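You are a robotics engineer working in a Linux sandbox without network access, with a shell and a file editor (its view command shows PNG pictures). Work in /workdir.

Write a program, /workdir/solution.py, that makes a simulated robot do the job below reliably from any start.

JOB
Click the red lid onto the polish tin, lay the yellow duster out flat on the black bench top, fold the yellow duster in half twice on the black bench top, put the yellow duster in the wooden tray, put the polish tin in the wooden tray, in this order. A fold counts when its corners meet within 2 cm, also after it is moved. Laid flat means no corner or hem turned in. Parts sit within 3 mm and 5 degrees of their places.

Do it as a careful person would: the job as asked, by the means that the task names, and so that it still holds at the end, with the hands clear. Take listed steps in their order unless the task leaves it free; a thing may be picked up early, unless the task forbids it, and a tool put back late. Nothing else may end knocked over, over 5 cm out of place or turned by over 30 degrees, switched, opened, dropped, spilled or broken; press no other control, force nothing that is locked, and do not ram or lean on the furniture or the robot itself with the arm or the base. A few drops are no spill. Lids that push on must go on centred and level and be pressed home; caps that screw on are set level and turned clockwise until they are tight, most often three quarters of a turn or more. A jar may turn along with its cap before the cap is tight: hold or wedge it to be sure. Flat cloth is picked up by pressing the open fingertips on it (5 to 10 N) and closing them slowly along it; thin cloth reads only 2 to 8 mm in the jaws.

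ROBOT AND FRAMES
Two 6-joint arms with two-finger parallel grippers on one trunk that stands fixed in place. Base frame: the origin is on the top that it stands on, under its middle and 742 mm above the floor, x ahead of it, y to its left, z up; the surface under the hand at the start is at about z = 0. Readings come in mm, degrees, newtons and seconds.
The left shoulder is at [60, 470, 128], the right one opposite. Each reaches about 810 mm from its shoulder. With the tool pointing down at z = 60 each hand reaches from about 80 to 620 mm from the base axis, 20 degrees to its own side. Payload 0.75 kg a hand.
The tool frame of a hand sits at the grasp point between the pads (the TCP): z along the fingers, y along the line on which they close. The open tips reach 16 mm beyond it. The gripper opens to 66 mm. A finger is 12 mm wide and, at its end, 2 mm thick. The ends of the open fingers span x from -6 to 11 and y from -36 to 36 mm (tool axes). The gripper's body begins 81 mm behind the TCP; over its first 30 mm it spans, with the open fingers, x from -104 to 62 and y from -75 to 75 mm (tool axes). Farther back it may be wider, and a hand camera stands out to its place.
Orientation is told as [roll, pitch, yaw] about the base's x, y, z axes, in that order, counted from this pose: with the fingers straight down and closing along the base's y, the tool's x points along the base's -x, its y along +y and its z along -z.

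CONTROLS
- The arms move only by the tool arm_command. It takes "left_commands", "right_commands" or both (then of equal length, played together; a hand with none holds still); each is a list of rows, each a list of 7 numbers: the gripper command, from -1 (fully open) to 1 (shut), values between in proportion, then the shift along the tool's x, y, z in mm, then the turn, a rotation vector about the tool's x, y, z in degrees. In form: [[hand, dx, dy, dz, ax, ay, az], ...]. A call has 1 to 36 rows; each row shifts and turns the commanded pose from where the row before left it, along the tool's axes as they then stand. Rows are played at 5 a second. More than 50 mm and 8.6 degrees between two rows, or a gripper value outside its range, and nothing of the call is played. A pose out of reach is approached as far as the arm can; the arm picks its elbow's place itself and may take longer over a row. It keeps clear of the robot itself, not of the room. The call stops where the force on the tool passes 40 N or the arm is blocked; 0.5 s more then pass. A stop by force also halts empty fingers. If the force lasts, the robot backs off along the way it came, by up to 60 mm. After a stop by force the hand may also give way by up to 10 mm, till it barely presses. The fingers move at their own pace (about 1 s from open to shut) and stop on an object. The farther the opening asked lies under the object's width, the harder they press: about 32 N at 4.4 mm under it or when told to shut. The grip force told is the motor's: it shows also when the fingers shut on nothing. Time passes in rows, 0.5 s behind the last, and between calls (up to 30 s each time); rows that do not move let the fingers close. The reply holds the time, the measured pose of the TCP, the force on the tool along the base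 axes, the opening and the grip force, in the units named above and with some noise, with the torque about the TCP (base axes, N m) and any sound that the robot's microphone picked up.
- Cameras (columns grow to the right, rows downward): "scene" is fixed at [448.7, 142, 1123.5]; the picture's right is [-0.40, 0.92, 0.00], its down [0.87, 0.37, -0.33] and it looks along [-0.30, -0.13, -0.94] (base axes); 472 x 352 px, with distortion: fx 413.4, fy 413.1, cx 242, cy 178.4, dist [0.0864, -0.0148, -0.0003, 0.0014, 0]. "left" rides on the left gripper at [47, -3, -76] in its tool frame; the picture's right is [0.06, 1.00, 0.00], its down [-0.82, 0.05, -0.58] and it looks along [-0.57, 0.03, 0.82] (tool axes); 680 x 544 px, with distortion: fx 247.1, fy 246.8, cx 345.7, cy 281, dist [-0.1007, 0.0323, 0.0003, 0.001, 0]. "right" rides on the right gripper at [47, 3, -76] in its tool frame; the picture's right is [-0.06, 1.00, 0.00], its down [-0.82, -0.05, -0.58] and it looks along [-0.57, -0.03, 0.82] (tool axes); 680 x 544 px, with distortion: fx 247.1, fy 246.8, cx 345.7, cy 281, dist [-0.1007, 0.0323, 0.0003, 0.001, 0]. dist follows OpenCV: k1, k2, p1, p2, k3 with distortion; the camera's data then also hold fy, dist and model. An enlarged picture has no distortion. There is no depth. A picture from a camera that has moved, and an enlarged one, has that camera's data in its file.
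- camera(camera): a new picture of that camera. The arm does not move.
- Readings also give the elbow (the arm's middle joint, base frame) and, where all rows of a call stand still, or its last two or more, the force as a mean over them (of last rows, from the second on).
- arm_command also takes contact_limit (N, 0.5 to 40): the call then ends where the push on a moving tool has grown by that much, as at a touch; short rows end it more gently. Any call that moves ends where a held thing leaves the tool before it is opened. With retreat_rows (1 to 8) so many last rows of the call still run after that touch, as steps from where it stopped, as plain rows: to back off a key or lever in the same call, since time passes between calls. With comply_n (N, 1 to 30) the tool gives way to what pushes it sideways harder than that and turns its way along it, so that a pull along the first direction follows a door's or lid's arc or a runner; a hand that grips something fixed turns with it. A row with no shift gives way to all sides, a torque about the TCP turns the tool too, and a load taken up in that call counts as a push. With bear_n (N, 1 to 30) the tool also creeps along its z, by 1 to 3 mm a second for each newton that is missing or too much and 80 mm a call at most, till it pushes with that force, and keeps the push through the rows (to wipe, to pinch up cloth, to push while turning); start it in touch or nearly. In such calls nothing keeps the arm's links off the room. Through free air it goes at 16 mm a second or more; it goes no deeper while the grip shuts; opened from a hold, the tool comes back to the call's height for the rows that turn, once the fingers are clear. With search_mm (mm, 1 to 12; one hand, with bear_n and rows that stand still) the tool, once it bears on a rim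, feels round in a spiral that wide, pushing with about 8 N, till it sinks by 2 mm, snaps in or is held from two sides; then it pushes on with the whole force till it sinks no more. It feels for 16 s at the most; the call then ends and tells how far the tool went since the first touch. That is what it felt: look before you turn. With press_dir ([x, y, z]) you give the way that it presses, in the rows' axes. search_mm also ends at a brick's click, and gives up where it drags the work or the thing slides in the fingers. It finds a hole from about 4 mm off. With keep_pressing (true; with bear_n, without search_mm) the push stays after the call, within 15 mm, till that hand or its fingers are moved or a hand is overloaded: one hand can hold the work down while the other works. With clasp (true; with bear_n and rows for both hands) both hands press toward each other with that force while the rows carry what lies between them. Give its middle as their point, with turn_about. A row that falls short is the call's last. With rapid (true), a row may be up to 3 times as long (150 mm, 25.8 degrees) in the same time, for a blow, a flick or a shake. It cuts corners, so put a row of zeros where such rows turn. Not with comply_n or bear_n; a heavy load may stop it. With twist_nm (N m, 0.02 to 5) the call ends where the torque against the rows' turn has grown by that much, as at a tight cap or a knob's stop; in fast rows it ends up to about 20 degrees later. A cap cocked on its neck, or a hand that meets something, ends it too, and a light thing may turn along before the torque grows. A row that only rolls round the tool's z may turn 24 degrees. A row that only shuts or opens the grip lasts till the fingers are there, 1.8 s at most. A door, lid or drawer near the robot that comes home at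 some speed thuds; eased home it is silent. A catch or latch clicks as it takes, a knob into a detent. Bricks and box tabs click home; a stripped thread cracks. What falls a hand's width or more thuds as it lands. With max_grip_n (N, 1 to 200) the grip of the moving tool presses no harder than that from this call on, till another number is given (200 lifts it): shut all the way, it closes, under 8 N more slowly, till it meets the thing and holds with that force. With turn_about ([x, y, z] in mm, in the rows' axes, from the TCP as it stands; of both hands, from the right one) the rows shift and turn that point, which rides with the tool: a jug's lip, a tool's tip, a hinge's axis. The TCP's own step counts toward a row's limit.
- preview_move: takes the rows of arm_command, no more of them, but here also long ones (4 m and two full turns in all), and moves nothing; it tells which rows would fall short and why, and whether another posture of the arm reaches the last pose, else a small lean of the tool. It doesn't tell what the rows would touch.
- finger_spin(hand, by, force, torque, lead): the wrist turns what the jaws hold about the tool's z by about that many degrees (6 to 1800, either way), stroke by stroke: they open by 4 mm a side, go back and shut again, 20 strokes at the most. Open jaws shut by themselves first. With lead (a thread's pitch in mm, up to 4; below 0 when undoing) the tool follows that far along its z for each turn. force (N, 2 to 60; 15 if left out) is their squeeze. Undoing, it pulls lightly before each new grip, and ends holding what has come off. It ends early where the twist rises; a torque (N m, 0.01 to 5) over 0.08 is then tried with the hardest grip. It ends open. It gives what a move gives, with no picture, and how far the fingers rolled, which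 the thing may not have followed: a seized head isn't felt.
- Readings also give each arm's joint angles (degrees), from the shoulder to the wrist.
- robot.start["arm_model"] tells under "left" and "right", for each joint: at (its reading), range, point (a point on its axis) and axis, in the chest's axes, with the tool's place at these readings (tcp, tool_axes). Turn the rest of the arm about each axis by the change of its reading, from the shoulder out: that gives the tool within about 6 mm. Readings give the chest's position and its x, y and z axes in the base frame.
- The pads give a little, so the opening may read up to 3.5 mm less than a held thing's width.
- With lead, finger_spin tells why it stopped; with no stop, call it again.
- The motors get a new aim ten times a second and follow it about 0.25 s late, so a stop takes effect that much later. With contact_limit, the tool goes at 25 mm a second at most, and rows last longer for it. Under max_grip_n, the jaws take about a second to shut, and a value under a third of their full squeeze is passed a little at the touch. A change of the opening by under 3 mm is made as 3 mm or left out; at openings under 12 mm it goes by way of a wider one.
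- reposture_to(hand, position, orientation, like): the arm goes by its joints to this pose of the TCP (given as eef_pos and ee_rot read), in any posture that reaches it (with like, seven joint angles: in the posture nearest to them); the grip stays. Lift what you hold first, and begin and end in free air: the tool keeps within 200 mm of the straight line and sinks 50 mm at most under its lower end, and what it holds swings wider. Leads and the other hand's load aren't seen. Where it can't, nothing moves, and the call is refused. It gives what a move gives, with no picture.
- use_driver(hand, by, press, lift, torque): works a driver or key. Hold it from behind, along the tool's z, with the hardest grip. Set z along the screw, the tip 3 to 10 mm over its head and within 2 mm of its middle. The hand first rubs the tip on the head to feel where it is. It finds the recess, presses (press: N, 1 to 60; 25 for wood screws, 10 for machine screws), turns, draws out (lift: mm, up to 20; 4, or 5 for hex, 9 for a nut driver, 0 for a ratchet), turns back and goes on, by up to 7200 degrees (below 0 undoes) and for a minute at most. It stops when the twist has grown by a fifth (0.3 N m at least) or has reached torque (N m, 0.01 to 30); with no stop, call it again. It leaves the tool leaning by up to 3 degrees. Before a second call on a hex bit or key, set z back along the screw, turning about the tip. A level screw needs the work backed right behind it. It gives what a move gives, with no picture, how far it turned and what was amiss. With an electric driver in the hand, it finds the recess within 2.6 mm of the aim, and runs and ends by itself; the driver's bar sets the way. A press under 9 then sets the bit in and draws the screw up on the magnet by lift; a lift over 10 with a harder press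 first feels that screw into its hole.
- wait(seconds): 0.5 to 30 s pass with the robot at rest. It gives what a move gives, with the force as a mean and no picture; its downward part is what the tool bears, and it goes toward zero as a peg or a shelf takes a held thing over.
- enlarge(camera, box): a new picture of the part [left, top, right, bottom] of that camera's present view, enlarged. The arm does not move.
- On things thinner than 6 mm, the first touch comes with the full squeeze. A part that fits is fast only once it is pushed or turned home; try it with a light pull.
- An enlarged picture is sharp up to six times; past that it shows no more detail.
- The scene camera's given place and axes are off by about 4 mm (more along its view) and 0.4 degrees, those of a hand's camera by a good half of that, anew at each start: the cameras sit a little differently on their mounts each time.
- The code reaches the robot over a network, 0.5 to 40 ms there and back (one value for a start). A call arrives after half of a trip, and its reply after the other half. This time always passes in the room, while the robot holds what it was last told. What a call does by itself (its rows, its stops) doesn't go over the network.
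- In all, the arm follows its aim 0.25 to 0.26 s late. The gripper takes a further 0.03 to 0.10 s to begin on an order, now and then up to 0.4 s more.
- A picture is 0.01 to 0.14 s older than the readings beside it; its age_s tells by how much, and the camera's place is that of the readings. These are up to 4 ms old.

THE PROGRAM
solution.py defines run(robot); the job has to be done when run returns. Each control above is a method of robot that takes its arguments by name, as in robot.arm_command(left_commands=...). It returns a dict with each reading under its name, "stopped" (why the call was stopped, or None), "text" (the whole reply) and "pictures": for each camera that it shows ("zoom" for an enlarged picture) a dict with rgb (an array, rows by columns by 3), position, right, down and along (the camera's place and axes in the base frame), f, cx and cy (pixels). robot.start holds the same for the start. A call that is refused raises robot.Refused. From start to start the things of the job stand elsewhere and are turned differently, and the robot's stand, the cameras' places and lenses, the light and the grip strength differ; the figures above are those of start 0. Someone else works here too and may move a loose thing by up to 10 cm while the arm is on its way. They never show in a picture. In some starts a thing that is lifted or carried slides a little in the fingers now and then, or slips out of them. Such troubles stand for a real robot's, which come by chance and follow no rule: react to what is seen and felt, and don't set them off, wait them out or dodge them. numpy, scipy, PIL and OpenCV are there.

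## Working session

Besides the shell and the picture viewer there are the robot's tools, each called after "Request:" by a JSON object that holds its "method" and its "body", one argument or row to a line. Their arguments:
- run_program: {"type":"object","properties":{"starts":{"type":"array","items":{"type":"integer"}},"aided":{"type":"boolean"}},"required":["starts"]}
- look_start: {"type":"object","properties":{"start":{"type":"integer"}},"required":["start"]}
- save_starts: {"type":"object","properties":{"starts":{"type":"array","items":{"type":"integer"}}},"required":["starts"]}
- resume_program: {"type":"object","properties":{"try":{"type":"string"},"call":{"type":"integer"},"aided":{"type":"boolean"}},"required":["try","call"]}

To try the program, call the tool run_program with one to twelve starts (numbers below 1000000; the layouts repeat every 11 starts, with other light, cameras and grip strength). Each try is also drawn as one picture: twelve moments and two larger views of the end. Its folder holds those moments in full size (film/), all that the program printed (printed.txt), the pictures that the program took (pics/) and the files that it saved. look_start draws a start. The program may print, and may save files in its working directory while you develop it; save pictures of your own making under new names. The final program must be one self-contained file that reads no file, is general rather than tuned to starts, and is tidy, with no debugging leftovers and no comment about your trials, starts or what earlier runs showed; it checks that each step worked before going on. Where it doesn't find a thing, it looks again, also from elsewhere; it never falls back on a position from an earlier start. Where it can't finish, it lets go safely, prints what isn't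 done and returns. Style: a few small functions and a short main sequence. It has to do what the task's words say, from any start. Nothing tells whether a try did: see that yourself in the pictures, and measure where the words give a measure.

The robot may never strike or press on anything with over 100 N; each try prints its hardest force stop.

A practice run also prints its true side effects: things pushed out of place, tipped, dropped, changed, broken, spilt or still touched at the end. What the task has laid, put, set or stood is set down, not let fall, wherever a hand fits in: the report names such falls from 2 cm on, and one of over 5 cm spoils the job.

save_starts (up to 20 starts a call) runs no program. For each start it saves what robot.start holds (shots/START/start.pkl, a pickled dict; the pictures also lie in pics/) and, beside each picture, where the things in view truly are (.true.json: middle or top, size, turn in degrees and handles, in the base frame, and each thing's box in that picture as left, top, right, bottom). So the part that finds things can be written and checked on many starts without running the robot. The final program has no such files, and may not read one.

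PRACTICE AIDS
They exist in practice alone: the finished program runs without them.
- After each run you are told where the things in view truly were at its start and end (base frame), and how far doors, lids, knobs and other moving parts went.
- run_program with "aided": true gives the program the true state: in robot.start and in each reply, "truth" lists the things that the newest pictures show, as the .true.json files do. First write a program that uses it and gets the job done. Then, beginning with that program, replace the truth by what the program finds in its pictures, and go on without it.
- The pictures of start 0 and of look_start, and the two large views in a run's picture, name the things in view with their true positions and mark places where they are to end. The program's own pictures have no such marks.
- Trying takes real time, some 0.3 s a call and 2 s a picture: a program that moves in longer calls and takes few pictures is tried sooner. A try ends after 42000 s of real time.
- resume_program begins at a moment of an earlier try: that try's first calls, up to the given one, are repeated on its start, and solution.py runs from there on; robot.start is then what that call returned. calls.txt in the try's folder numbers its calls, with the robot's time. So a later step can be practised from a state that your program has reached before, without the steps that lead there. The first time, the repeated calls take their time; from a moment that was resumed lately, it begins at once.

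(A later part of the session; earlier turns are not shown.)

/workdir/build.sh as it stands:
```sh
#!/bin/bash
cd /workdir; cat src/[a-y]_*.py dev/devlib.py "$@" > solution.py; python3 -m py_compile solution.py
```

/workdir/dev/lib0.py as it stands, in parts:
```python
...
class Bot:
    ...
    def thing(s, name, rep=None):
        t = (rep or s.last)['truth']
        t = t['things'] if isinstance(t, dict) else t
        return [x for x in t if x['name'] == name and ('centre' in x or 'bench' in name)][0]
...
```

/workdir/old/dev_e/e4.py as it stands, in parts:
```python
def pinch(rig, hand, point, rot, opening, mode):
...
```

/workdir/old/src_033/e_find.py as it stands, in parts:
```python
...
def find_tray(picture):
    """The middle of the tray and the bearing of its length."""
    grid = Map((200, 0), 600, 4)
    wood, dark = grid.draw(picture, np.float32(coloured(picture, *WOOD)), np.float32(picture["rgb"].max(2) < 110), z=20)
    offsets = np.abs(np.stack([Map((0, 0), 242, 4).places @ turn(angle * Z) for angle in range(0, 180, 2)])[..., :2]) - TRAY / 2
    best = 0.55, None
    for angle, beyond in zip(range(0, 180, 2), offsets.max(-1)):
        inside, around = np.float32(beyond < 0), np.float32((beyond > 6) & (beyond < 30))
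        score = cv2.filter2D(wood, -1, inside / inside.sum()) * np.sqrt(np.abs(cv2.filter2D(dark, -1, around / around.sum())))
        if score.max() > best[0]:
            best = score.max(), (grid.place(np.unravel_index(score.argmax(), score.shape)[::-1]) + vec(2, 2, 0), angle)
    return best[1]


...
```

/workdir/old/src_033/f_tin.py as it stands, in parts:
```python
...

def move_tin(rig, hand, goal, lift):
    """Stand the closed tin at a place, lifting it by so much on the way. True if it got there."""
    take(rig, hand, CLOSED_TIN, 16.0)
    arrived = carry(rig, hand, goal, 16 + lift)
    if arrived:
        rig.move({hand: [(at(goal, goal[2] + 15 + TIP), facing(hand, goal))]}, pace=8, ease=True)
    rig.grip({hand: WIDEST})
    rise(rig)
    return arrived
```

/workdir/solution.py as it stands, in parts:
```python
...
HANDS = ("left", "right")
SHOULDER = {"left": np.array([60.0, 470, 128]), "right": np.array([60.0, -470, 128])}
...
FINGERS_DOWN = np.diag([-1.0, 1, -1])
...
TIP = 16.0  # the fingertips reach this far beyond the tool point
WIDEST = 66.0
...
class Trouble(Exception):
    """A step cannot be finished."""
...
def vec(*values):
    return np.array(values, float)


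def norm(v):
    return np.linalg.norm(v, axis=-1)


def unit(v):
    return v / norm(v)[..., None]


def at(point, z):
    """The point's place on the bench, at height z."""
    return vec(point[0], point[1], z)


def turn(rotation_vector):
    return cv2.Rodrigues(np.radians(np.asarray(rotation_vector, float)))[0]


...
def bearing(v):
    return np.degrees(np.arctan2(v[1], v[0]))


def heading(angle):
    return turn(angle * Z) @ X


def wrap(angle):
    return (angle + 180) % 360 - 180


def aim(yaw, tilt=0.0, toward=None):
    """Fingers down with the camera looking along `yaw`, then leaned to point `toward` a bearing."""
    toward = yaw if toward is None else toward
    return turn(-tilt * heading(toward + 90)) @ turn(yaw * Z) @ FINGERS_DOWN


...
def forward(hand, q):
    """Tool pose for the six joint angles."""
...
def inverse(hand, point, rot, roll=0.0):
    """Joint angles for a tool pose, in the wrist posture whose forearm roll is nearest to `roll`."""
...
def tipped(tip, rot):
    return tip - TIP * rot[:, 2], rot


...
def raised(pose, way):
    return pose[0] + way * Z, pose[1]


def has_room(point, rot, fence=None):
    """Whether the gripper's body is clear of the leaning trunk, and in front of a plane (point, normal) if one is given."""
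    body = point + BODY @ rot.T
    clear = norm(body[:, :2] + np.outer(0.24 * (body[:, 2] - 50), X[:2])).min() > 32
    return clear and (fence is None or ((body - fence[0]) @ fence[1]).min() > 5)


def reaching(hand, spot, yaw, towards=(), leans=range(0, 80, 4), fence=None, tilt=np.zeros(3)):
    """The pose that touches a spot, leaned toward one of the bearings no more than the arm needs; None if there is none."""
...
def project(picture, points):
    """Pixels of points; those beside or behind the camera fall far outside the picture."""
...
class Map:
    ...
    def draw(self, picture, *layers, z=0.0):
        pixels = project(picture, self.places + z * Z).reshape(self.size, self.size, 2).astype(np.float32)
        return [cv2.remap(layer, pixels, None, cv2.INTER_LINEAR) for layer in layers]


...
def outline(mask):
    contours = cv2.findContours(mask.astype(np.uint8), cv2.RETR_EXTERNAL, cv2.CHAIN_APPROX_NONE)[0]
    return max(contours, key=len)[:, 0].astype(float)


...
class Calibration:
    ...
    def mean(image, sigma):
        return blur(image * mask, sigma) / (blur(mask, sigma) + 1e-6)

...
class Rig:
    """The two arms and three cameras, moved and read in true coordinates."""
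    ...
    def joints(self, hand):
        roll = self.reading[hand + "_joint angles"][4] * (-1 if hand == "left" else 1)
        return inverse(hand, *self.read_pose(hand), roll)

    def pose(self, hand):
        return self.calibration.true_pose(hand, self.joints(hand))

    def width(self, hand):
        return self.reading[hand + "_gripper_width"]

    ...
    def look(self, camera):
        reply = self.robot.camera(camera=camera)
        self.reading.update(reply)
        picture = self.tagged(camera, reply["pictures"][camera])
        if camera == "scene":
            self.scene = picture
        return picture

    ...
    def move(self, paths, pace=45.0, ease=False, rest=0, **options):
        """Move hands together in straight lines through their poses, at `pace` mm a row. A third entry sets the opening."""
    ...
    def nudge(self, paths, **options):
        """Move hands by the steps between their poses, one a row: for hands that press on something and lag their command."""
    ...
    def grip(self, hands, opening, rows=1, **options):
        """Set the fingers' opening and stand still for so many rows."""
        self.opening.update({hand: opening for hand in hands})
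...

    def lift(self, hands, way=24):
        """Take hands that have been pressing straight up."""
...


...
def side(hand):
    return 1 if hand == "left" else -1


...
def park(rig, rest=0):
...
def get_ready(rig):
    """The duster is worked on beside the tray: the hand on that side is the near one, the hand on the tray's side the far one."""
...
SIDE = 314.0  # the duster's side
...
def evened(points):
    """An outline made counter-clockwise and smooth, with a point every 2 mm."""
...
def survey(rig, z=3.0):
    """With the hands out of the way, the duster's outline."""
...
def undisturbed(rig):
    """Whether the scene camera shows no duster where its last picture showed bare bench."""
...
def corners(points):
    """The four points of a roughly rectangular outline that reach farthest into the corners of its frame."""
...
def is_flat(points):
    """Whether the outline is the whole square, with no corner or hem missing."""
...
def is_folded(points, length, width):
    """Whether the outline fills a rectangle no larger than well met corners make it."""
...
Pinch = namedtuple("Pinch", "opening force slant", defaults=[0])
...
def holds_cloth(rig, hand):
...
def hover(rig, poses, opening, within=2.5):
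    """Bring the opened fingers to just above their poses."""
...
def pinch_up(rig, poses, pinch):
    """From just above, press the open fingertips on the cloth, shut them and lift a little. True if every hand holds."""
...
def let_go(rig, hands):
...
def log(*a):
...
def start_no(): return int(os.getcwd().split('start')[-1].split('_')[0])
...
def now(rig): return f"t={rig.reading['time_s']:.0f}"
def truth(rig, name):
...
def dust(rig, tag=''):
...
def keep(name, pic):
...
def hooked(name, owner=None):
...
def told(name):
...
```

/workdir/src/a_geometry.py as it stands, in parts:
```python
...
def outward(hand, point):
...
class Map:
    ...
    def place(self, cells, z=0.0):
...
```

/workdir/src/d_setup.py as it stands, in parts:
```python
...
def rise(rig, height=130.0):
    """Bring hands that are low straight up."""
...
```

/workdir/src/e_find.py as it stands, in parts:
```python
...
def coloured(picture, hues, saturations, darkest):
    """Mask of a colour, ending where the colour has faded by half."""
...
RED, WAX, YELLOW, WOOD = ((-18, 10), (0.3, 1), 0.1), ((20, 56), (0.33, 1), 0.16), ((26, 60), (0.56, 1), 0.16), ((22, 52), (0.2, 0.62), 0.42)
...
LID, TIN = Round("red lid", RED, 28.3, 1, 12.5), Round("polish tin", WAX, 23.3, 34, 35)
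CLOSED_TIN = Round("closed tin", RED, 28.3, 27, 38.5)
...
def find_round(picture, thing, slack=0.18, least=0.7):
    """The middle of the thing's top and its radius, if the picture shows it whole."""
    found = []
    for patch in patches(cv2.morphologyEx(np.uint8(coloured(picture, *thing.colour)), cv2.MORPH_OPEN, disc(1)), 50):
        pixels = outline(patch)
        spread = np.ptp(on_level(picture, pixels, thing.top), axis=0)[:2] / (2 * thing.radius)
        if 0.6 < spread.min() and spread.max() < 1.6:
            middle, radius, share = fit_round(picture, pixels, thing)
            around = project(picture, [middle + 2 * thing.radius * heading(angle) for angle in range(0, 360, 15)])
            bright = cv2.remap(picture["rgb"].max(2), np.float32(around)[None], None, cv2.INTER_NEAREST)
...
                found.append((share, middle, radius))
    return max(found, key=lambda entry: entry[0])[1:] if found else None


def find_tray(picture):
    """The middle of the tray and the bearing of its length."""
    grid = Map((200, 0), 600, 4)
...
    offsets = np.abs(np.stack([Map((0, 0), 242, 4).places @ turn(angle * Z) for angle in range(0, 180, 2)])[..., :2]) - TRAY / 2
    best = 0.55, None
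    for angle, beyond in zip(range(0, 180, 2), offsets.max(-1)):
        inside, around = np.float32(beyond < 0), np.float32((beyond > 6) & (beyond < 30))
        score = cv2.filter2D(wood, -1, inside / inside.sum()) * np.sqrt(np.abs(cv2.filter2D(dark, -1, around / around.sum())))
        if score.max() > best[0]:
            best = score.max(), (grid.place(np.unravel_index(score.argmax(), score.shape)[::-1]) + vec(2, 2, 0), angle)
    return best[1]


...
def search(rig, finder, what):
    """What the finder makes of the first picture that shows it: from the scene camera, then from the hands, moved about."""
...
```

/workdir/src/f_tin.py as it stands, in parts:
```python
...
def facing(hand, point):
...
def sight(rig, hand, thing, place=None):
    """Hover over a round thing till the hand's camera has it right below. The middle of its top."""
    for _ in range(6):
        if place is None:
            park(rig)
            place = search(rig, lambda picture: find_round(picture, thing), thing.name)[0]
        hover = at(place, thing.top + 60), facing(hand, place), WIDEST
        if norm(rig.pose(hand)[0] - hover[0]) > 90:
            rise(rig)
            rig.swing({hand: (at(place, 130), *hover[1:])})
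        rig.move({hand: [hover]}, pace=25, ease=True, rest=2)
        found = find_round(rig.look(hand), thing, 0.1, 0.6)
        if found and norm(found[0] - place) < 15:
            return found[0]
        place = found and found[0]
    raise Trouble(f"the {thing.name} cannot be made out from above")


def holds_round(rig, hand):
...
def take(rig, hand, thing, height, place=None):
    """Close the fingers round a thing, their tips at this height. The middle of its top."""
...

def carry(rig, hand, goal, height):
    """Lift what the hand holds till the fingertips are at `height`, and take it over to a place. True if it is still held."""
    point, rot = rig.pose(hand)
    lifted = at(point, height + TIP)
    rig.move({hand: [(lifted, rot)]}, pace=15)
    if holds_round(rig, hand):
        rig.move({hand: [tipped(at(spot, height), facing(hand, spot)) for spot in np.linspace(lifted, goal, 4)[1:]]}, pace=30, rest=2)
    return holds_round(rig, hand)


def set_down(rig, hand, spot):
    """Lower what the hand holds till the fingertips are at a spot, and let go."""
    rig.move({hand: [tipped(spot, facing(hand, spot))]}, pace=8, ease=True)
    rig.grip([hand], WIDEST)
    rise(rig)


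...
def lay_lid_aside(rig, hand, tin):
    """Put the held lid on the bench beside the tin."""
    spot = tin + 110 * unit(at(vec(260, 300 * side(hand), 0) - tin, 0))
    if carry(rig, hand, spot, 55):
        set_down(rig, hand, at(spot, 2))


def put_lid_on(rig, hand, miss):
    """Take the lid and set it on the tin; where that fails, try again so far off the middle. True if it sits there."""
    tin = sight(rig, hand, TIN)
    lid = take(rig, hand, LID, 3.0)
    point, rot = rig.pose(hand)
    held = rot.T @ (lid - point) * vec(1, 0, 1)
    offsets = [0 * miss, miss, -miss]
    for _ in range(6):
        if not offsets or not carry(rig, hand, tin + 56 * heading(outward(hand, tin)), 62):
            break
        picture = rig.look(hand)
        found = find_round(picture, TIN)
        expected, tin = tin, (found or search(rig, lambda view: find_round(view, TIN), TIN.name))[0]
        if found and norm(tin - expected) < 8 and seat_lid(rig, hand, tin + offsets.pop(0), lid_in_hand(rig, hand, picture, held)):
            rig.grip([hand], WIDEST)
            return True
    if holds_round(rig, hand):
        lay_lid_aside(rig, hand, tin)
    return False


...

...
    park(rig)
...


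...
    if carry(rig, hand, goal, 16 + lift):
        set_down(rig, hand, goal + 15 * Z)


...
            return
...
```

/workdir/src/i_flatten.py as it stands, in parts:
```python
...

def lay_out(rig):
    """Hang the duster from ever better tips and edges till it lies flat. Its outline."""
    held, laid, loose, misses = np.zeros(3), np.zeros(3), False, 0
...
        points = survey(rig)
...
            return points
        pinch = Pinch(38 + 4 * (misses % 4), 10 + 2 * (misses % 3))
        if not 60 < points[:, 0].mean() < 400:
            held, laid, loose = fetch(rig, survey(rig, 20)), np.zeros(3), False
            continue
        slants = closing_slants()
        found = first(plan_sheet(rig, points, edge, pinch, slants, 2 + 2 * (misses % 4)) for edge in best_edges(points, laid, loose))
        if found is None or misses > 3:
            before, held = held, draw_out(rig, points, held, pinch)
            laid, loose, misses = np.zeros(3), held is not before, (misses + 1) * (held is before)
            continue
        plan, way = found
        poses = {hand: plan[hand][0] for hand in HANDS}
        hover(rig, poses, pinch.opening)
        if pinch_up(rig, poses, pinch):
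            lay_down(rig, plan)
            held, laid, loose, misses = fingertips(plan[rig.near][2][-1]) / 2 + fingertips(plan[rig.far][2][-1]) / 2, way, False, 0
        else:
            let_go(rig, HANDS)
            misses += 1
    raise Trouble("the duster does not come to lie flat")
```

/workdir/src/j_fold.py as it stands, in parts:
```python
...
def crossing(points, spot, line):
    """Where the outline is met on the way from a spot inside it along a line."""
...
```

View /workdir/v/a.png

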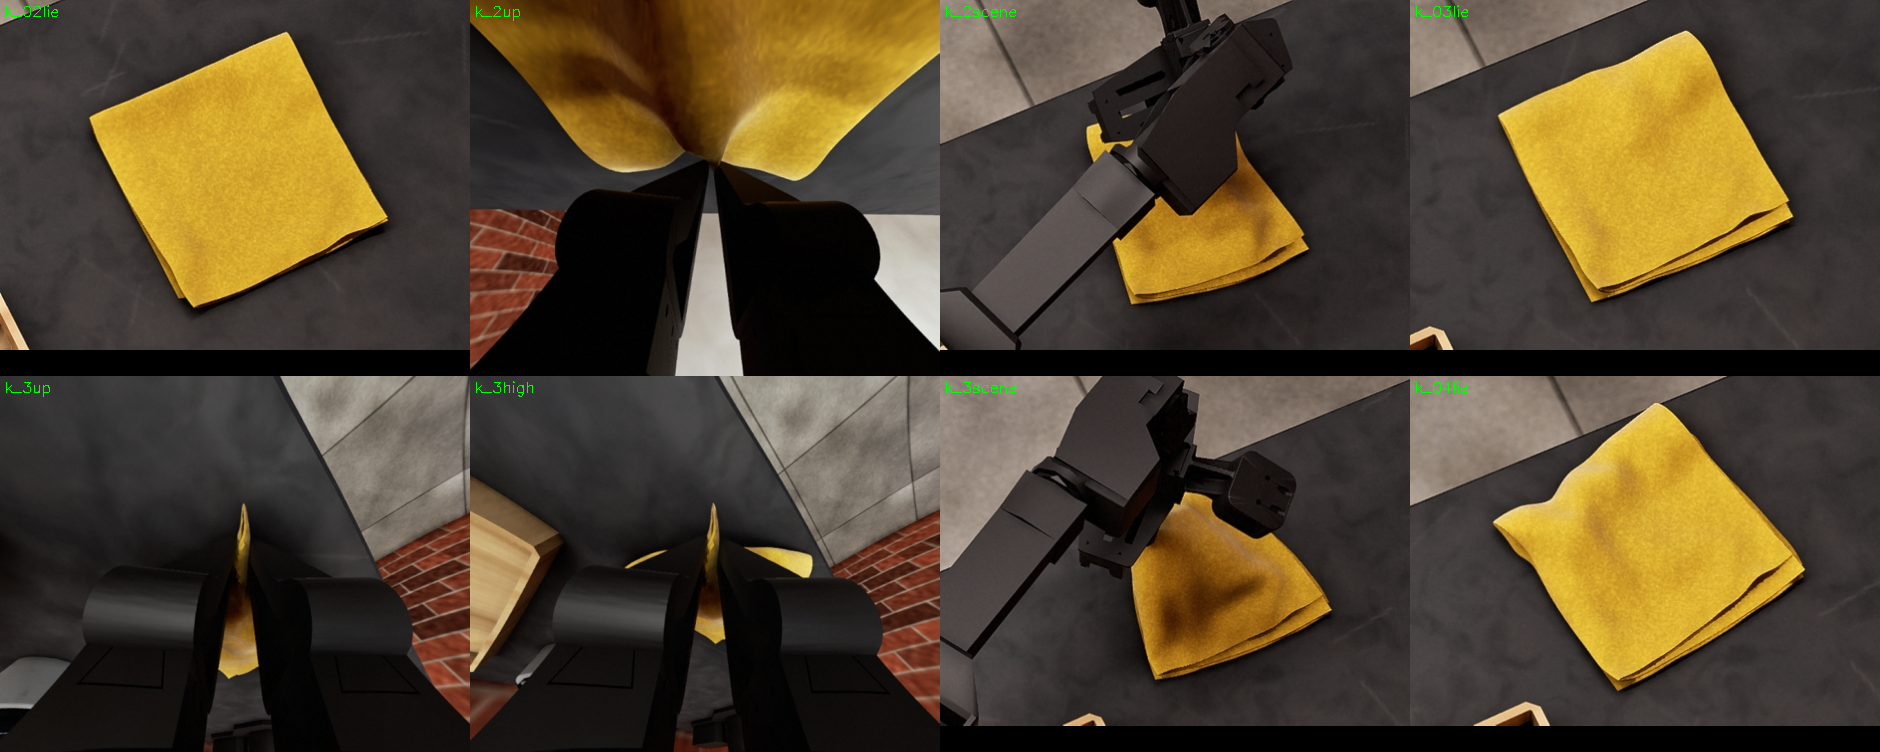

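```bash
cd /workdir
python3 - <<'E'
import re
def sub(path, old, new):
    s = open(path).read(); assert old in s, (path, old); open(path, 'w').write(s.replace(old, new))
sub('src/f_tin.py', '''def move_tin(rig, hand, goal, lift):
    """Stand the closed tin at a place, lifting it by so much on the way."""
    for _ in range(4):
        take(rig, hand, CLOSED_TIN, 16.0)
        if carry(rig, hand, goal, 16 + lift):
            return set_down(rig, hand, goal + 15 * Z)
    raise Trouble("the tin keeps slipping out")
''', '''def find_tin(rig):
    park(rig)
    return search(rig, lambda picture: find_round(picture, CLOSED_TIN), CLOSED_TIN.name)[0]


def move_tin(rig, hand, place, goal, lift):
    """Stand the closed tin at a goal, lifting it by so much on the way."""
    take(rig, hand, CLOSED_TIN, 16.0, place)
    if carry(rig, hand, goal, 16 + lift):
        set_down(rig, hand, goal + 15 * Z)


def clear_bench(rig):
    """Stand the tin out of the duster's way."""
    for _ in range(5):
        tin = find_tin(rig)
        if tin[1] * side(rig.near) > 490:
            return
        move_tin(rig, rig.near, tin, vec(280, 540 * side(rig.near), 0), 12)
    raise Trouble("the tin is still in the duster's way")
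''')
sub('src/e_find.py', '''            around = project(picture, [middle + 2 * thing.radius * heading(angle) for angle in range(0, 360, 15)])
            bright = cv2.remap(picture["rgb"].max(2), np.float32(around)[None], None, cv2.INTER_NEAREST)
            if abs(radius / thing.radius - 1) < slack and share > least and np.median(bright) < 140 and -230 < middle[0] < 560:
''', '''            around = project(picture, [middle + 2 * thing.radius * heading(angle) for angle in range(0, 360, 15)])
            bright = cv2.remap(picture["rgb"].max(2), np.float32(around)[None], None, cv2.INTER_NEAREST)
            distinct = thing.colour is RED or np.median(bright) < 140
            if abs(radius / thing.radius - 1) < slack and share > least and distinct and -230 < middle[0] < 560:
''')
sub('src/e_find.py', '''    wood, dark = grid.draw(picture, np.float32(coloured(picture, *WOOD)), np.float32(picture["rgb"].max(2) < 110), z=20)
''', '''    light = coloured(picture, *WOOD) + 0.7 * coloured(picture, *YELLOW)
    wood, dark = grid.draw(picture, np.float32(light.clip(0, 1)), np.float32(picture["rgb"].max(2) < 110), z=20)
''')
sub('src/i_flatten.py', '''def lay_out(rig):
    """Hang the duster from ever better tips and edges till it lies flat. Its outline."""
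    held, laid, loose, misses = np.zeros(3), np.zeros(3), False, 0
    for _ in range(ROUNDS):
        points = survey(rig)
        if is_flat(points):
            return points
''', '''def lay_out(rig):
    """Hang the duster from ever better tips and edges till it lies flat. Its outline."""
    held, laid, loose, misses = np.zeros(3), np.zeros(3), False, 0
    for number in range(30):
        points = survey(rig)
        if number and is_flat(points):
            return points
''')
sub('src/i_flatten.py', '''

ROUNDS = 30
''', '')
E
cat >> src/j_fold.py <<'E'


def is_strip(points):
    return is_folded(points, SIDE, SIDE / 2)


def is_packet(points):
    return is_folded(points, SIDE / 2, SIDE / 2)


def fold_twice(rig, points):
    """Make both folds, trying again where a pinch has left the duster as it was. Its outline, or None if a fold went wrong."""
    for step, before, after in ((fold_once, is_flat, is_strip), (fold_again, is_strip, is_packet)):
        for _ in range(4):
            step(rig, points)
            points = survey(rig, 6)
            if not before(points):
                break
        if not after(points):
            return None
    return points
E
cat > src/k_tray.py <<'E'


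# ---------------------------------------------------------------- the tray

FLOOR, INNER = 6.0, vec(153, 113)  # the height of the tray's floor, and half its inner length and width
Tray = namedtuple("Tray", "middle length across")  # `length` points ahead, `across` away from where the duster is folded
TOW_HEIGHT, TOW_TILT = 70, 20


def locate_tray(rig):
    park(rig)
    middle, angle = search(rig, find_tray, "tray")
    length = heading(angle) * np.sign(heading(angle)[0])
    return Tray(middle, length, np.cross(length, Z) * side(rig.near))


def room_in(tray, points):
    """How far the outermost of the points lies inside the tray's walls."""
    return (INNER - np.abs((points - tray.middle) @ np.column_stack([tray.length, tray.across]))).min()


def side_facing(points, way):
    """The way in which that side of a square outline faces which looks most nearly along a given way."""
    quad = corners(points)
    return max(unit(quad + np.roll(quad, 1, 0) - 2 * quad.mean(0)), key=lambda normal: normal @ way)


def steer(rig, start, goal, yaw, twist):
    """Press the open fingers on the folded duster, turn it by `twist` till they look along `yaw` and slide it to a goal."""
    hand = rig.near
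    turning = [(start, angle) for angle in np.linspace(yaw - twist, yaw, int(abs(twist) / 7) + 2)]
    sliding = [(spot, yaw) for spot in np.linspace(start, goal, int(norm(goal - start) / 12) + 2)]
    path = [tipped(at(spot, 4), aim(angle)) for spot, angle in turning[:1] * 4 + turning + sliding]
    hover(rig, {hand: raised(path[0], 8)}, WIDEST, 6)
    rig.move({hand: [path[0]]}, pace=8)
    rig.nudge({hand: path}, bear_n=5)
    rig.lift([hand], 60)


def tow(rig, points, tray, slot, pinch):
    """Pinch the outer crease along its line, so that no layer slips, and draw the folded duster over the rim. True if it was held."""
    hand, out = rig.far, side_facing(points, tray.across)
    spot = crossing(points, corners(points).mean(0), out) - 8 * out
    rim, end = slot - INNER[1] * tray.across, slot + (INNER[1] - 28) * tray.across
    course = [(spot + 15 * out, 45, 0.5), (rim - 10 * tray.across, TOW_HEIGHT, 1), (rim + 70 * tray.across, TOW_HEIGHT, 1),
              (end - 45 * tray.across, FLOOR + 42, 0.7), (end, FLOOR + 9, 0)]
    poses = [reaching(hand, spot, bearing(-out), (bearing(-out), bearing(out)), range(0, 48, 2))]
    poses += [reaching(hand, at(tip, z), bearing(-tray.across), [bearing(tray.across)], range(int(share * TOW_TILT), 48, 2)) for tip, z, share in course]
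    if not all(poses):
        return False
    hover(rig, {hand: poses[0]}, pinch.opening, 1.5)
    held = undisturbed(rig) and pinch_up(rig, {hand: poses[0]}, pinch)
    if held and rig.move({hand: poses[1:]}, pace=16):
        rig.grip([hand], 0, 4, bear_n=4, keep_pressing=True)
        rig.grip([hand], pinch.opening, 3, bear_n=4)
        rig.lift([hand], 60)
    else:
        let_go(rig, [hand])
    return held


def slide_into_tray(rig, points):
    """Bring the folded duster into the front of the tray. True if it lies there, still folded."""
    crease = X
    for attempt in range(8):
        tray = locate_tray(rig)
        slot = tray.middle + 50 * tray.length
        berth = slot - (INNER[1] + 55 + SIDE / 4) * tray.across
        berth[0] = max(berth[0], 145)
        middle, crease = corners(points).mean(0), side_facing(points, crease)
        twist = wrap(bearing(tray.across) - bearing(crease))
        if abs(twist) > 10 or norm(berth - middle) > 25:
            steer(rig, middle, berth, bearing(tray.across), twist)
            crease = tray.across
        else:
            tow(rig, points, tray, slot, Pinch(46, 16 + attempt))
        points = survey(rig, 10)
        if not is_packet(points) or room_in(tray, points) > -4:
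            break
    return is_packet(points) and room_in(tray, points) > -4


def pack_tin(rig):
    """Stand the tin in the back of the tray; the near hand first passes it to where the far one can reach it."""
    for _ in range(8):
        tray, tin = locate_tray(rig), find_tin(rig)
        if room_in(tray, tin) > 22:
            return
        if norm((tin - SHOULDER[rig.far])[:2]) < 565:
            move_tin(rig, rig.far, tin, at(tray.middle - 95 * tray.length - 30 * tray.across, FLOOR), 44)
        else:
            move_tin(rig, rig.near, tin, vec(260, 25 * side(rig.near), 0), 12)
    raise Trouble("the tin is not in the tray")
E
cat > src/l_main.py <<'E'


# ---------------------------------------------------------------- the job

def pack_duster(rig):
    """Lay the duster out, fold it twice and put it in the tray, beginning anew wherever the folds are spoilt."""
    clear_bench(rig)
    for _ in range(8):
        packet = fold_twice(rig, lay_out(rig))
        if packet is not None and slide_into_tray(rig, packet):
            return
    raise Trouble("the folds do not come out well")


def give_up(rig):
    """Bring whatever is held down to the bench, and let go of it."""
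    for hand in HANDS:
        point, rot = rig.pose(hand)
        if rig.opening[hand] == 0 and holds_cloth(rig, hand):
            rig.move({hand: [(at(point, TIP + 3), rot)]}, pace=8, contact_limit=8)
            rig.grip([hand], WIDEST)


STEPS = (("the lid is not on the tin", close_tin),
         ("the duster is not folded and in the tray", pack_duster),
         ("the tin is not in the tray", pack_tin))


def run(robot):
    rig, left = Rig(robot), list(STEPS)
    try:
        get_ready(rig)
        while left:
            left[0][1](rig)
            left.pop(0)
    except (Trouble, robot.Refused) as trouble:
        print(f"Stopped, as {trouble}:", "; ".join(name for name, _ in left))
        give_up(rig)
    park(rig)
E
cat > dev/full.py <<'E'
CAP = 640
for name in 'put_lid_on press_lid move_tin fetch draw_out lay_down fold_once fold_again steer tow slide_into_tray'.split(): told(name)
@hooked('survey')
def _(old, rig, *a):
    if rig.reading['time_s'] > CAP: raise Trouble('time is up')
    return old(rig, *a)
@hooked('locate_tray')
def _(old, rig):
    t = old(rig); log('   tray', t.middle, round(bearing(t.length)), (truth(rig, 'wooden tray') or {}).get('centre')); return t
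@hooked('find_tin')
def _(old, rig):
    t = old(rig); log('   tin', now(rig), t, (truth(rig, 'polish tin lid') or {}).get('centre')); return t
@hooked('follow')
def _(old, rig, paths, pace, rest=0):
    old(rig, paths, pace, rest)
    if rest: keep(f'{N[0]:02d}hang', rig.look(rig.near)); dust(rig, f'hang w={[rig.width(h) for h in HANDS]}')
def closing_slants(): return [(90, -45, 45, 0), (-45, 90, 45, 0), (45, 90, -45, 0), (0, 45, -45, 90)][start_no() % 4]
TOW_HEIGHT, TOW_TILT = [(70, 20), (58, 0), (85, 30)][start_no() % 3]
E
./build.sh dev/full.py
python3 - <<'E'
import runpy,pickle,numpy as np,os,json
os.makedirs('/tmp/x_start0',exist_ok=True); os.chdir('/tmp/x_start0')
G=runpy.run_path('/workdir/solution.py')['run'].__globals__; globals().update(G)
for n in range(20):
    st=pickle.load(open(f'/workdir/shots/{n}/start.pkl','rb')); T=json.load(open(f'/workdir/shots/{n}/pics/000_scene.true.json'))['things']
    lid=[t['centre'] for t in T if t['name']=='polish tin lid']; tr=[t.get('top') for t in T if t['name']=='wooden tray'][0]
    out=[]
    for c in ('scene','left','right'):
        f=find_round(st['pictures'][c],LID); out.append(None if f is None else np.int32(f[0][:2]).tolist())
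    t=find_tray(st['pictures']['scene'])
    print(n,lid,out,tr,t)
E
```

```text
0 [[351.0, -390.0, 7.0]] [[350, -395], None, [344, -373]] [218.0, 224.0, 6.0] (array([218., 226.,   0.]), 6)
1 [[255.0, -461.0, 7.0]] [[260, -473], None, [242, -442]] [145.0, 232.0, 6.0] (array([146., 222.,   0.]), 6)
2 [[280.0, -232.0, 7.0]] [[286, -232], [284, -238], [289, -252]] [203.0, 213.0, 6.0] (array([210., 214.,   0.]), 176)
3 [[325.0, -465.0, 7.0]] [[316, -475], None, [333, -518]] [78.0, 219.0, 6.0] (array([ 74., 214.,   0.]), 4)
4 [[216.0, -525.0, 7.0]] [None, None, [215, -533]] [213.0, 179.0, 6.0] (array([210., 182.,   0.]), 174)
5 [[269.0, -383.0, 7.0]] [[271, -381], None, [291, -393]] [188.0, 238.0, 6.0] (array([190., 238.,   0.]), 16)
6 [[300.0, -333.0, 7.0]] [[294, -325], None, [299, -311]] [73.0, 220.0, 6.0] (array([ 70., 222.,   0.]), 2)
7 [[64.0, 254.0, 7.0]] [[72, 253], None, None] [235.0, -248.0, 6.0] (array([ 242., -250.,    0.]), 174)
8 [[313.0, -189.0, 7.0]] [[312, -185], None, [316, -173]] [132.0, 213.0, 6.0] (array([130., 218.,   0.]), 6)
9 [[295.0, -422.0, 7.0]] [[295, -419], None, [289, -412]] [206.0, 222.0, 6.0] (array([202., 222.,   0.]), 14)
10 [[268.0, -511.0, 7.0]] [[272, -495], None, [258, -500]] [189.0, 247.0, 6.0] (array([190., 262.,   0.]), 8)
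11 [[351.0, -390.0, 7.0]] [[343, -380], None, [335, -369]] [218.0, 224.0, 6.0] (array([214., 238.,   0.]), 6)
12 [[254.0, -461.0, 7.0]] [[247, -468], None, [238, -447]] [145.0, 232.0, 6.0] (array([138., 230.,   0.]), 6)
13 [[280.0, -231.0, 7.0]] [[282, -227], None, [287, -249]] [203.0, 213.0, 6.0] (array([206., 222.,   0.]), 176)
14 [[325.0, -465.0, 7.0]] [[323, -468], None, [318, -515]] [78.0, 219.0, 6.0] (array([ 78., 218.,   0.]), 4)
15 [[216.0, -525.0, 7.0]] [[220, -533], None, [215, -529]] [213.0, 179.0, 6.0] (array([210., 174.,   0.]), 176)
16 [[269.0, -383.0, 7.0]] [[270, -376], None, [280, -399]] [188.0, 237.0, 6.0] (array([190., 250.,   0.]), 18)
17 [[300.0, -333.0, 7.0]] [[307, -329], None, [284, -313]] [73.0, 220.0, 6.0] (array([ 78., 222.,   0.]), 2)
18 [[64.0, 254.0, 7.0]] [[54, 249], None, None] [235.0, -248.0, 6.0] (array([ 226., -254.,    0.]), 174)
19 [[314.0, -189.0, 7.0]] [[317, -186], None, [318, -175]] [132.0, 213.0, 6.0] (array([134., 218.,   0.]), 4)
```

```bash
cd /workdir; cat > dev/fake.py <<'E'
"""dry run: an ideal arm without physics, to catch coding errors and poses out of reach"""
import pickle, sys, os, runpy, numpy as np, json, glob
os.makedirs('/tmp/dry_start%s'%sys.argv[1],exist_ok=True); os.chdir('/tmp/dry_start%s'%sys.argv[1]); open('log.txt','w')
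S=runpy.run_path('/workdir/solution.py'); G=S['run'].__globals__; globals().update({k:v for k,v in G.items() if not k.startswith('__')})
class Fake:
    class Refused(Exception): pass
    def __init__(s,n):
        s.start=pickle.load(open(f'/workdir/shots/{n}/start.pkl','rb')); s.T=json.load(open(f'/workdir/shots/{n}/pics/000_scene.true.json'))['things']
        s.r=dict(s.start); s.r.update(text='heard: snap',stopped=None); s.P={h:(vec(*s.r[h+'_eef_pos']),Rotation.from_euler('xyz',s.r[h+'_ee_rot'],degrees=True).as_matrix()@FINGERS_DOWN) for h in HANDS}; s.q={h:inverse(h,*s.P[h]) for h in HANDS}; s.n=0; s.thick=55
    def arm_command(s,rapid=False,**k):
        s.n+=1; json.dumps(k)
        for h in HANDS:
            rows=k.get(h+'_commands')
            if not rows: continue
            assert len(rows)<=36; p,R=s.P[h]; assert not (rapid and 'bear_n' in k)
            for r in rows:
                assert norm(vec(*r[1:4]))<=(150 if rapid else 50) and norm(vec(*r[4:]))<=(25.8 if rapid else 8.6),r
                p=p+R@r[1:4]; R=R@turn(r[4:]); q=inverse(h,p,R,s.q[h][3])
                if np.any(q<vec(-174,-104,16,-174,-104,-174)) or np.any(q>vec(172,70,170,172,125,172)) or np.abs(q-s.q[h]).max()>35: print('call',s.n,'t',round(s.r['time_s'],1),h,'LIMIT',p,q,s.q[h])
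                if not has_room(p,R): print('t',round(s.r['time_s'],1),h,'TRUNK',p)
                s.q[h]=q
            s.P[h]=p,R; n=len(rows); m=-1 if h=='left' else 1
            s.r.update({h+'_eef_pos':p.tolist(),h+'_ee_rot':Rotation.from_matrix(R@FINGERS_DOWN).as_euler('xyz',degrees=True).tolist(),h+'_joint angles':[m*q[0],q[1],0,q[2],m*q[3],q[4],m*q[5]],h+'_gripper_width':max(s.thick,33*(1-rows[-1][0]))})
        s.r['time_s']+=n*0.2+0.5; return dict(s.r)
    def camera(s,camera): return dict(s.r)
    def wait(s,seconds): s.r['time_s']+=seconds; return dict(s.r)
    def enlarge(s,camera,box): return {'pictures':{'zoom':s.start['pictures'][camera]}}
f=Fake(int(sys.argv[1])); where={t['name']:vec(*t.get('centre',t.get('top',[0,0,0]))) for t in f.T}; s=1 if int(sys.argv[1])%11==7 else -1
G['calibrate']=lambda rig:None
G['undisturbed']=lambda *a:True
G['find_round']=lambda pic,thing,*a,**k:(at(where.get('polish tin lid' if thing.name=='red lid' else 'polish tin',vec(300,300*s,0)),thing.top),thing.radius)
G['lid_in_hand']=lambda rig,hand,pic,held:held
old_down=G['set_down']
def set_down(rig,hand,spot): old_down(rig,hand,spot); where['polish tin']=spot
G['set_down']=set_down
old_pack=G['pack_tin']
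def rect(c,w,h,a=0):
    Q=[c+turn(a*Z)@vec(i*w/2,j*h/2,0) for i,j in((1,1),(-1,1),(-1,-1),(1,-1))]
    return evened(np.concatenate([np.linspace(Q[k-1],Q[k],120,endpoint=False) for k in range(4)]))
heap=rect(at(where['yellow duster'],0),110,200); tray=G['locate_tray'](type('R',(Rig,),{'near':'left' if s>0 else 'right'})(f))
seq=[heap,heap,rect(vec(240,170*s,0),90,280,10),rect(vec(240,170*s,0),230,290,20),rect(vec(235,170*s,0),310,310,3),rect(vec(233,92*s,0),312,155,2),rect(vec(246,92*s,0),157,157,-2)]
slot=tray.middle+50*tray.length; berth=slot-246*tray.across; berth[0]=max(berth[0],145)
seq+=[rect(berth,157,157,bearing(tray.length)),rect(slot,157,157,bearing(tray.length))]
def survey(rig,z=3):
    park(rig,rest=2); f.thick=3 if len(seq)>1 else 55; log('survey',now(rig),len(seq)); return seq.pop(0)
G['survey']=survey
S['run'](f); print('time',round(f.r['time_s']),'calls',f.n,'left',len(seq))
E
for n in 6; do python3 dev/fake.py $n 2>&1 | tail -20; cut -c1-200 /tmp/dry_start$n/log.txt; done
```

```text
Stopped, as the red lid cannot be grasped: the lid is not on the tin; the duster is not folded and in the tray; the tin is not in the tray
time 48 calls 50 left 9
   tray [ 70. 222.   0.] 2 None
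> put_lid_on t=4 right [1.6 0.  0. ]
```

```bash
cd /workdir; sed -i "s/^G\['calibrate'\]=lambda rig:None/G['calibrate']=lambda rig:None; Rig.PLAY=np.zeros(6)/" dev/fake.py
for n in 6; do python3 dev/fake.py $n 2>&1 | tail -20; cut -c1-200 /tmp/dry_start$n/log.txt; done
```

```text
t 229.8 left TRUNK [ 70.7 117.5  76. ]
time 239 calls 133 left 0
   tray [ 70. 222.   0.] 2 None
> put_lid_on t=4 right [1.6 0.  0. ]
< put_lid_on True
> press_lid t=23 right
< press_lid True
   tin t=31 [ 251.  -212.    38.5] None
> move_tin t=31 right [ 251.  -212.    38.5] [ 280. -540.    0.] 12
   tin t=45 [ 280.  -540.    38.5] None
survey t=45 9
survey t=45 8
> fetch t=45 .
survey t=69 7
   pinch t=79 (38, 10, 0) True left at [195.  -57.3] closing 145 lean 0 w=3 right at [ 237.  -291.4] closing 55 lean 0 w=3
> lay_down t=79
   duster hang w=[3, 3]
survey t=94 6
   pinch t=104 (38, 10, 0) True left at [298.4 -18.8] closing 110 lean 0 w=3 right at [ 371.8 -252.1] closing 155 lean 8 w=3
> lay_down t=104
   duster hang w=[3, 3]
survey t=119 5
> fold_once t=119 .
   pinch t=129 (44, 10, 0) True left at [227.9 -24.2] closing 3 lean 0 w=3 right at [ 242.9 -315.8] closing -177 lean 0 w=3
> lay_down t=129
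   duster hang w=[3, 3]
< fold_once True
survey t=142 4
> fold_again t=142 .
   pinch t=154 (46, 21, 28) True left at [231.2 -33.5] closing 2 lean 30 w=3 right at [ 235.1 -146.5] closing -178 lean 30 w=3
> lay_down t=154
   duster hang w=[3, 3]
< fold_again True
survey t=165 3
> slide_into_tray t=165 .
   tray [ 70. 222.   0.] 2 None
> steer t=165 [246.1 -91.9   0. ] [145.  -22.6   0. ] 92.0 94.17598193133875
survey t=182 2
   tray [ 70. 222.   0.] 2 None
> tow t=182 . Tray(middle=array([ 70., 222.,   0.]), length=array([1., 0., 0.]), across=array([-0.,  1., -0.])) [120.  223.7   0. ] Pinch(opening=46, force=17, slant=0)
   pinch t=194 (46, 17, 0) True left at [142.8  48.4] closing 2 lean 0 w=3
< tow True
survey t=205 1
< slide_into_tray True
   tray [ 70. 222.   0.] 2 None
   tin t=205 [ 280.  -540.    38.5] None
> move_tin t=205 right [ 280.  -540.    38.5] [260. -25.   0.] 12
   tray [ 70. 222.   0.] 2 None
   tin t=221 [260.  -25.   38.5] None
> move_tin t=221 left [260.  -25.   38.5] [-23.9 188.7   6. ] 44
   tray [ 70. 222.   0.] 2 None
   tin t=239 [-23.9 188.7  38.5] None
```

```bash
cd /workdir; python3 - <<'E'
def sub(path, old, new):
    s = open(path).read(); assert old in s, (path, old); open(path, 'w').write(s.replace(old, new))
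sub('src/f_tin.py', '''def carry(rig, hand, goal, height):
    """Lift what the hand holds till the fingertips are at `height`, and take it over to a place. True if it is still held."""
    point, rot = rig.pose(hand)
    lifted = at(point, height + TIP)
    rig.move({hand: [(lifted, rot)]}, pace=15)
    if holds_round(rig, hand):
        rig.move({hand: [tipped(at(spot, height), facing(hand, spot)) for spot in np.linspace(lifted, goal, 4)[1:]]}, pace=30, rest=2)
    return holds_round(rig, hand)


def set_down(rig, hand, spot):
    """Lower what the hand holds till the fingertips are at a spot, and let go."""
    rig.move({hand: [tipped(spot, facing(hand, spot))]}, pace=8, ease=True)
    rig.grip([hand], WIDEST)
    rise(rig)
''', '''def carry(rig, hand, goal):
    """Lift what the hand holds to the height of a pose, and take it over there. True if it is still held."""
    point, rot = rig.pose(hand)
    rig.move({hand: [(at(point, goal[0][2]), rot)]}, pace=15)
    if holds_round(rig, hand):
        rig.move({hand: [goal]}, pace=30, rest=2)
    return holds_round(rig, hand)


def set_down(rig, hand, spot, height):
    """Carry what the hand holds with the fingertips at `height`, lower them to a spot and let go."""
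    if carry(rig, hand, tipped(at(spot, height), aim(0))):
        rig.move({hand: [tipped(spot, aim(0))]}, pace=8, ease=True)
        rig.grip([hand], WIDEST)
''')
sub('src/f_tin.py', '''    spot = tin + 110 * unit(at(vec(260, 300 * side(hand), 0) - tin, 0))
    if carry(rig, hand, spot, 55):
        set_down(rig, hand, at(spot, 2))
''', '''    set_down(rig, hand, at(tin + 110 * unit(at(vec(260, 300 * side(hand), 0) - tin, 0)), 2), 55)
''')
sub('src/f_tin.py', '''not carry(rig, hand, tin + 56 * heading(outward(hand, tin)), 62):''', '''not carry(rig, hand, tipped(at(tin + 56 * heading(outward(hand, tin)), 62), facing(hand, tin))):''')
sub('src/f_tin.py', '''    if carry(rig, hand, goal, 16 + lift):
        set_down(rig, hand, goal + 15 * Z)
''', '''    set_down(rig, hand, goal + 15 * Z, 16 + lift)
''')
sub('src/f_tin.py', '''        if norm(rig.pose(hand)[0] - hover[0]) > 90:''', '''        if norm(rig.pose(hand)[0] - hover[0]) > 90 or norm((rig.pose(hand)[0] - place)[:2]) > 20:''')
sub('dev/fake.py', 'def set_down(rig,hand,spot): old_down(rig,hand,spot)', 'def set_down(rig,hand,spot,h): old_down(rig,hand,spot,h)')
E
./build.sh dev/full.py; for n in 0 1 2 3 4 5 6 7 8 9 10; do (python3 dev/fake.py $n 2>&1 | tail -8 | sed "s/^/$n: /") & done; wait
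```

```text
5: t 92.3 left TRUNK [ 33.3 -43.9 322.1]
5: time 223 calls 122 left 0
7: time 247 calls 137 left 0
6: time 239 calls 133 left 0
4: time 238 calls 133 left 0
10: time 237 calls 133 left 0
3: time 237 calls 133 left 0
0: time 236 calls 133 left 0
1: call 2 t 2.7 left LIMIT [267.6 984.9 211.7] [ 68.4  51.8  11.3  -1.2 117.8  67.4] [ 65.7  50.5  11.3  -1.2 119.1  64.6]
1: call 2 t 2.7 left LIMIT [267.6 984.9 211.7] [ 68.4  51.8  11.3  -1.2 117.8  67.4] [ 68.4  51.8  11.3  -1.2 117.8  67.4]
1: call 2 t 2.7 left LIMIT [267.6 984.9 211.7] [ 68.4  51.8  11.3  -1.2 117.8  67.4] [ 68.4  51.8  11.3  -1.2 117.8  67.4]
1: call 3 t 5.8 left LIMIT [295.1 964.3 225. ] [ 64.9  50.3  11.3  -1.2 119.2  63.9] [ 68.4  51.8  11.3  -1.2 117.8  67.4]
1: call 3 t 5.8 left LIMIT [324.3 935.9 239.5] [ 60.8  48.6  11.3  -1.1 120.8  59.7] [ 64.9  50.3  11.3  -1.2 119.2  63.9]
1: call 3 t 5.8 left LIMIT [355.1 894.9 255.4] [ 55.6  46.5  11.3  -1.1 122.9  54.5] [ 60.8  48.6  11.3  -1.1 120.8  59.7]
1: t 112.1 left TRUNK [ 33.3 -43.9 322.1]
1: time 241 calls 134 left 0
8: time 236 calls 133 left 0
2: call 2 t 2.7 left LIMIT [310.1 934.9 233.1] [ 62.1  48.8  11.3  -1.2 120.8  61.1] [ 58.   47.2  11.3  -1.2 122.3  57. ]
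2: call 2 t 2.7 left LIMIT [287.9 955.3 222.3] [ 65.3  50.1  11.3  -1.3 119.5  64.2] [ 62.1  48.8  11.3  -1.2 120.8  61.1]
2: call 2 t 2.7 left LIMIT [268.3 969.7 211.9] [ 67.8  51.2  11.3  -1.3 118.5  66.7] [ 65.3  50.1  11.3  -1.3 119.5  64.2]
2: call 2 t 2.7 left LIMIT [268.3 969.7 211.9] [ 67.8  51.2  11.3  -1.3 118.5  66.7] [ 67.8  51.2  11.3  -1.3 118.5  66.7]
2: call 2 t 2.7 left LIMIT [268.3 969.7 211.9] [ 67.8  51.2  11.3  -1.3 118.5  66.7] [ 67.8  51.2  11.3  -1.3 118.5  66.7]
2: call 3 t 5.8 left LIMIT [297.8 946.6 226.2] [ 63.9  49.6  11.3  -1.3 120.   62.8] [ 67.8  51.2  11.3  -1.3 118.5  66.7]
2: call 3 t 5.8 left LIMIT [329.5 913.6 241.8] [ 59.1  47.7  11.3  -1.2 121.8  58. ] [ 63.9  49.6  11.3  -1.3 120.   62.8]
2: time 243 calls 133 left 0
9: call 2 t 2.7 left LIMIT [268.1 986.5 213.5] [ 68.3  51.7  11.3  -0.9 117.8  67.4] [ 65.6  50.4  11.3  -0.9 119.1  64.7]
9: call 2 t 2.7 left LIMIT [268.1 986.5 213.5] [ 68.3  51.7  11.3  -0.9 117.8  67.4] [ 68.3  51.7  11.3  -0.9 117.8  67.4]
9: call 2 t 2.7 left LIMIT [268.1 986.5 213.5] [ 68.3  51.7  11.3  -0.9 117.8  67.4] [ 68.3  51.7  11.3  -0.9 117.8  67.4]
9: call 3 t 5.8 left LIMIT [295.6 965.8 226.8] [ 64.9  50.2  11.3  -0.9 119.2  63.9] [ 68.3  51.7  11.3  -0.9 117.8  67.4]
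9: call 3 t 5.8 left LIMIT [324.8 937.5 241.2] [ 60.7  48.6  11.3  -0.9 120.8  59.8] [ 64.9  50.2  11.3  -0.9 119.2  63.9]
9: call 3 t 5.8 left LIMIT [355.6 896.4 257. ] [ 55.5  46.4  11.3  -0.8 122.9  54.6] [ 60.7  48.6  11.3  -0.9 120.8  59.8]
9: t 111.7 left TRUNK [ 33.3 -43.9 322.1]
9: time 241 calls 134 left 0
```

```bash
cd /workdir; python3 - <<'E'
import runpy,pickle,numpy as np,os,json
os.chdir('/tmp/x_start0')
G=runpy.run_path('/workdir/solution.py')['run'].__globals__; globals().update(G)
for n in (0,1,2,9):
    st=pickle.load(open(f'/workdir/shots/{n}/start.pkl','rb'))
    class R: start=st
    rig=Rig(R)
    for h in HANDS: print(n,h,st[h+'_eef_pos'],st[h+'_ee_rot'],st[h+'_joint angles'],rig.joints(h),forward(h,rig.joints(h))[0])
E
python3 dev/fake.py 1 2>&1 | head -20
```

```text
0 left [395.4, 470.7, 236.8] [0.1, 1.1, -0.2] [-0.1, -3.9, 0.0, 92.8, -0.1, 92.1, -0.3] [ 0.1 -3.9 92.9  0.1 92.1  0.3] [395.4 470.7 236.8]
0 right [324.5, -348.3, 244.1] [-0.4, 1.0, 0.1] [24.6, -12.1, 0.0, 100.2, 0.1, 93.0, 24.5] [ 24.7 -12.2 100.3   0.1  93.   24.6] [ 324.5 -348.3  244.1]
1 left [288.1, -5.1, 217.8] [1.2, 0.7, -0.5] [64.3, 47.9, 0.0, 15.8, 0.1, 117.6, 63.8] [-64.3  48.4  14.8  -0.1 118.2 -63.9] [288.1  -5.1 217.8]
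1 right [272.9, -408.5, 293.9] [-0.2, 0.9, 0.1] [16.1, -24.0, 0.0, 101.1, 0.1, 103.9, 16.0] [ 16.1 -24.1 101.1   0.1 103.9  16. ] [ 272.9 -408.5  293.9]
2 left [287.5, 10.2, 217.1] [1.3, 0.7, -0.5] [63.7, 38.0, 0.0, 34.7, 0.1, 108.8, 63.1] [-63.7  37.9  34.7  -0.  108.8 -63.2] [287.5  10.2 217.1]
2 right [349.2, -346.7, 246.8] [-0.5, 0.9, 0.1] [23.2, -7.8, 0.0, 95.3, -0.1, 93.5, 23.0] [23.2 -7.9 95.3 -0.1 93.6 23. ] [ 349.2 -346.7  246.8]
9 left [287.5, -6.6, 217.7] [1.0, 0.5, -0.5] [64.5, 49.0, 0.0, 13.7, 0.1, 118.4, 64.0] [-64.5  48.7  14.1  -0.  118.3 -64. ] [287.5  -6.6 217.7]
9 right [302.8, -436.8, 320.2] [-0.1, 0.9, 0.0] [7.8, -18.5, 0.0, 91.3, 0.0, 108.1, 7.8] [  7.8 -18.5  91.3   0.  108.1   7.8] [ 302.8 -436.8  320.2]
call 2 t 2.7 left LIMIT [374.8 868.2 267.8] [ 52.   45.   11.3  -1.1 124.4  51.1] [ 45.1  29.2  38.2  -0.9 113.2  44.4]
call 2 t 2.7 left LIMIT [345.4 916.8 254.8] [ 57.8  47.2  11.3  -1.2 122.3  56.8] [ 52.   45.   11.3  -1.1 124.4  51.1]
call 2 t 2.7 left LIMIT [316.  949.5 239.9] [ 62.3  49.   11.3  -1.2 120.5  61.2] [ 57.8  47.2  11.3  -1.2 122.3  56.8]
call 2 t 2.7 left LIMIT [290.3 970.6 225.5] [ 65.7  50.5  11.3  -1.2 119.1  64.6] [ 62.3  49.   11.3  -1.2 120.5  61.2]
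call 2 t 2.7 left LIMIT [267.6 984.9 211.7] [ 68.4  51.8  11.3  -1.2 117.8  67.4] [ 65.7  50.5  11.3  -1.2 119.1  64.6]
call 2 t 2.7 left LIMIT [267.6 984.9 211.7] [ 68.4  51.8  11.3  -1.2 117.8  67.4] [ 68.4  51.8  11.3  -1.2 117.8  67.4]
call 2 t 2.7 left LIMIT [267.6 984.9 211.7] [ 68.4  51.8  11.3  -1.2 117.8  67.4] [ 68.4  51.8  11.3  -1.2 117.8  67.4]
call 3 t 5.8 left LIMIT [295.1 964.3 225. ] [ 64.9  50.3  11.3  -1.2 119.2  63.9] [ 68.4  51.8  11.3  -1.2 117.8  67.4]
call 3 t 5.8 left LIMIT [324.3 935.9 239.5] [ 60.8  48.6  11.3  -1.1 120.8  59.7] [ 64.9  50.3  11.3  -1.2 119.2  63.9]
call 3 t 5.8 left LIMIT [355.1 894.9 255.4] [ 55.6  46.5  11.3  -1.1 122.9  54.5] [ 60.8  48.6  11.3  -1.1 120.8  59.7]
t 112.1 left TRUNK [ 33.3 -43.9 322.1]
time 241 calls 134 left 0
```

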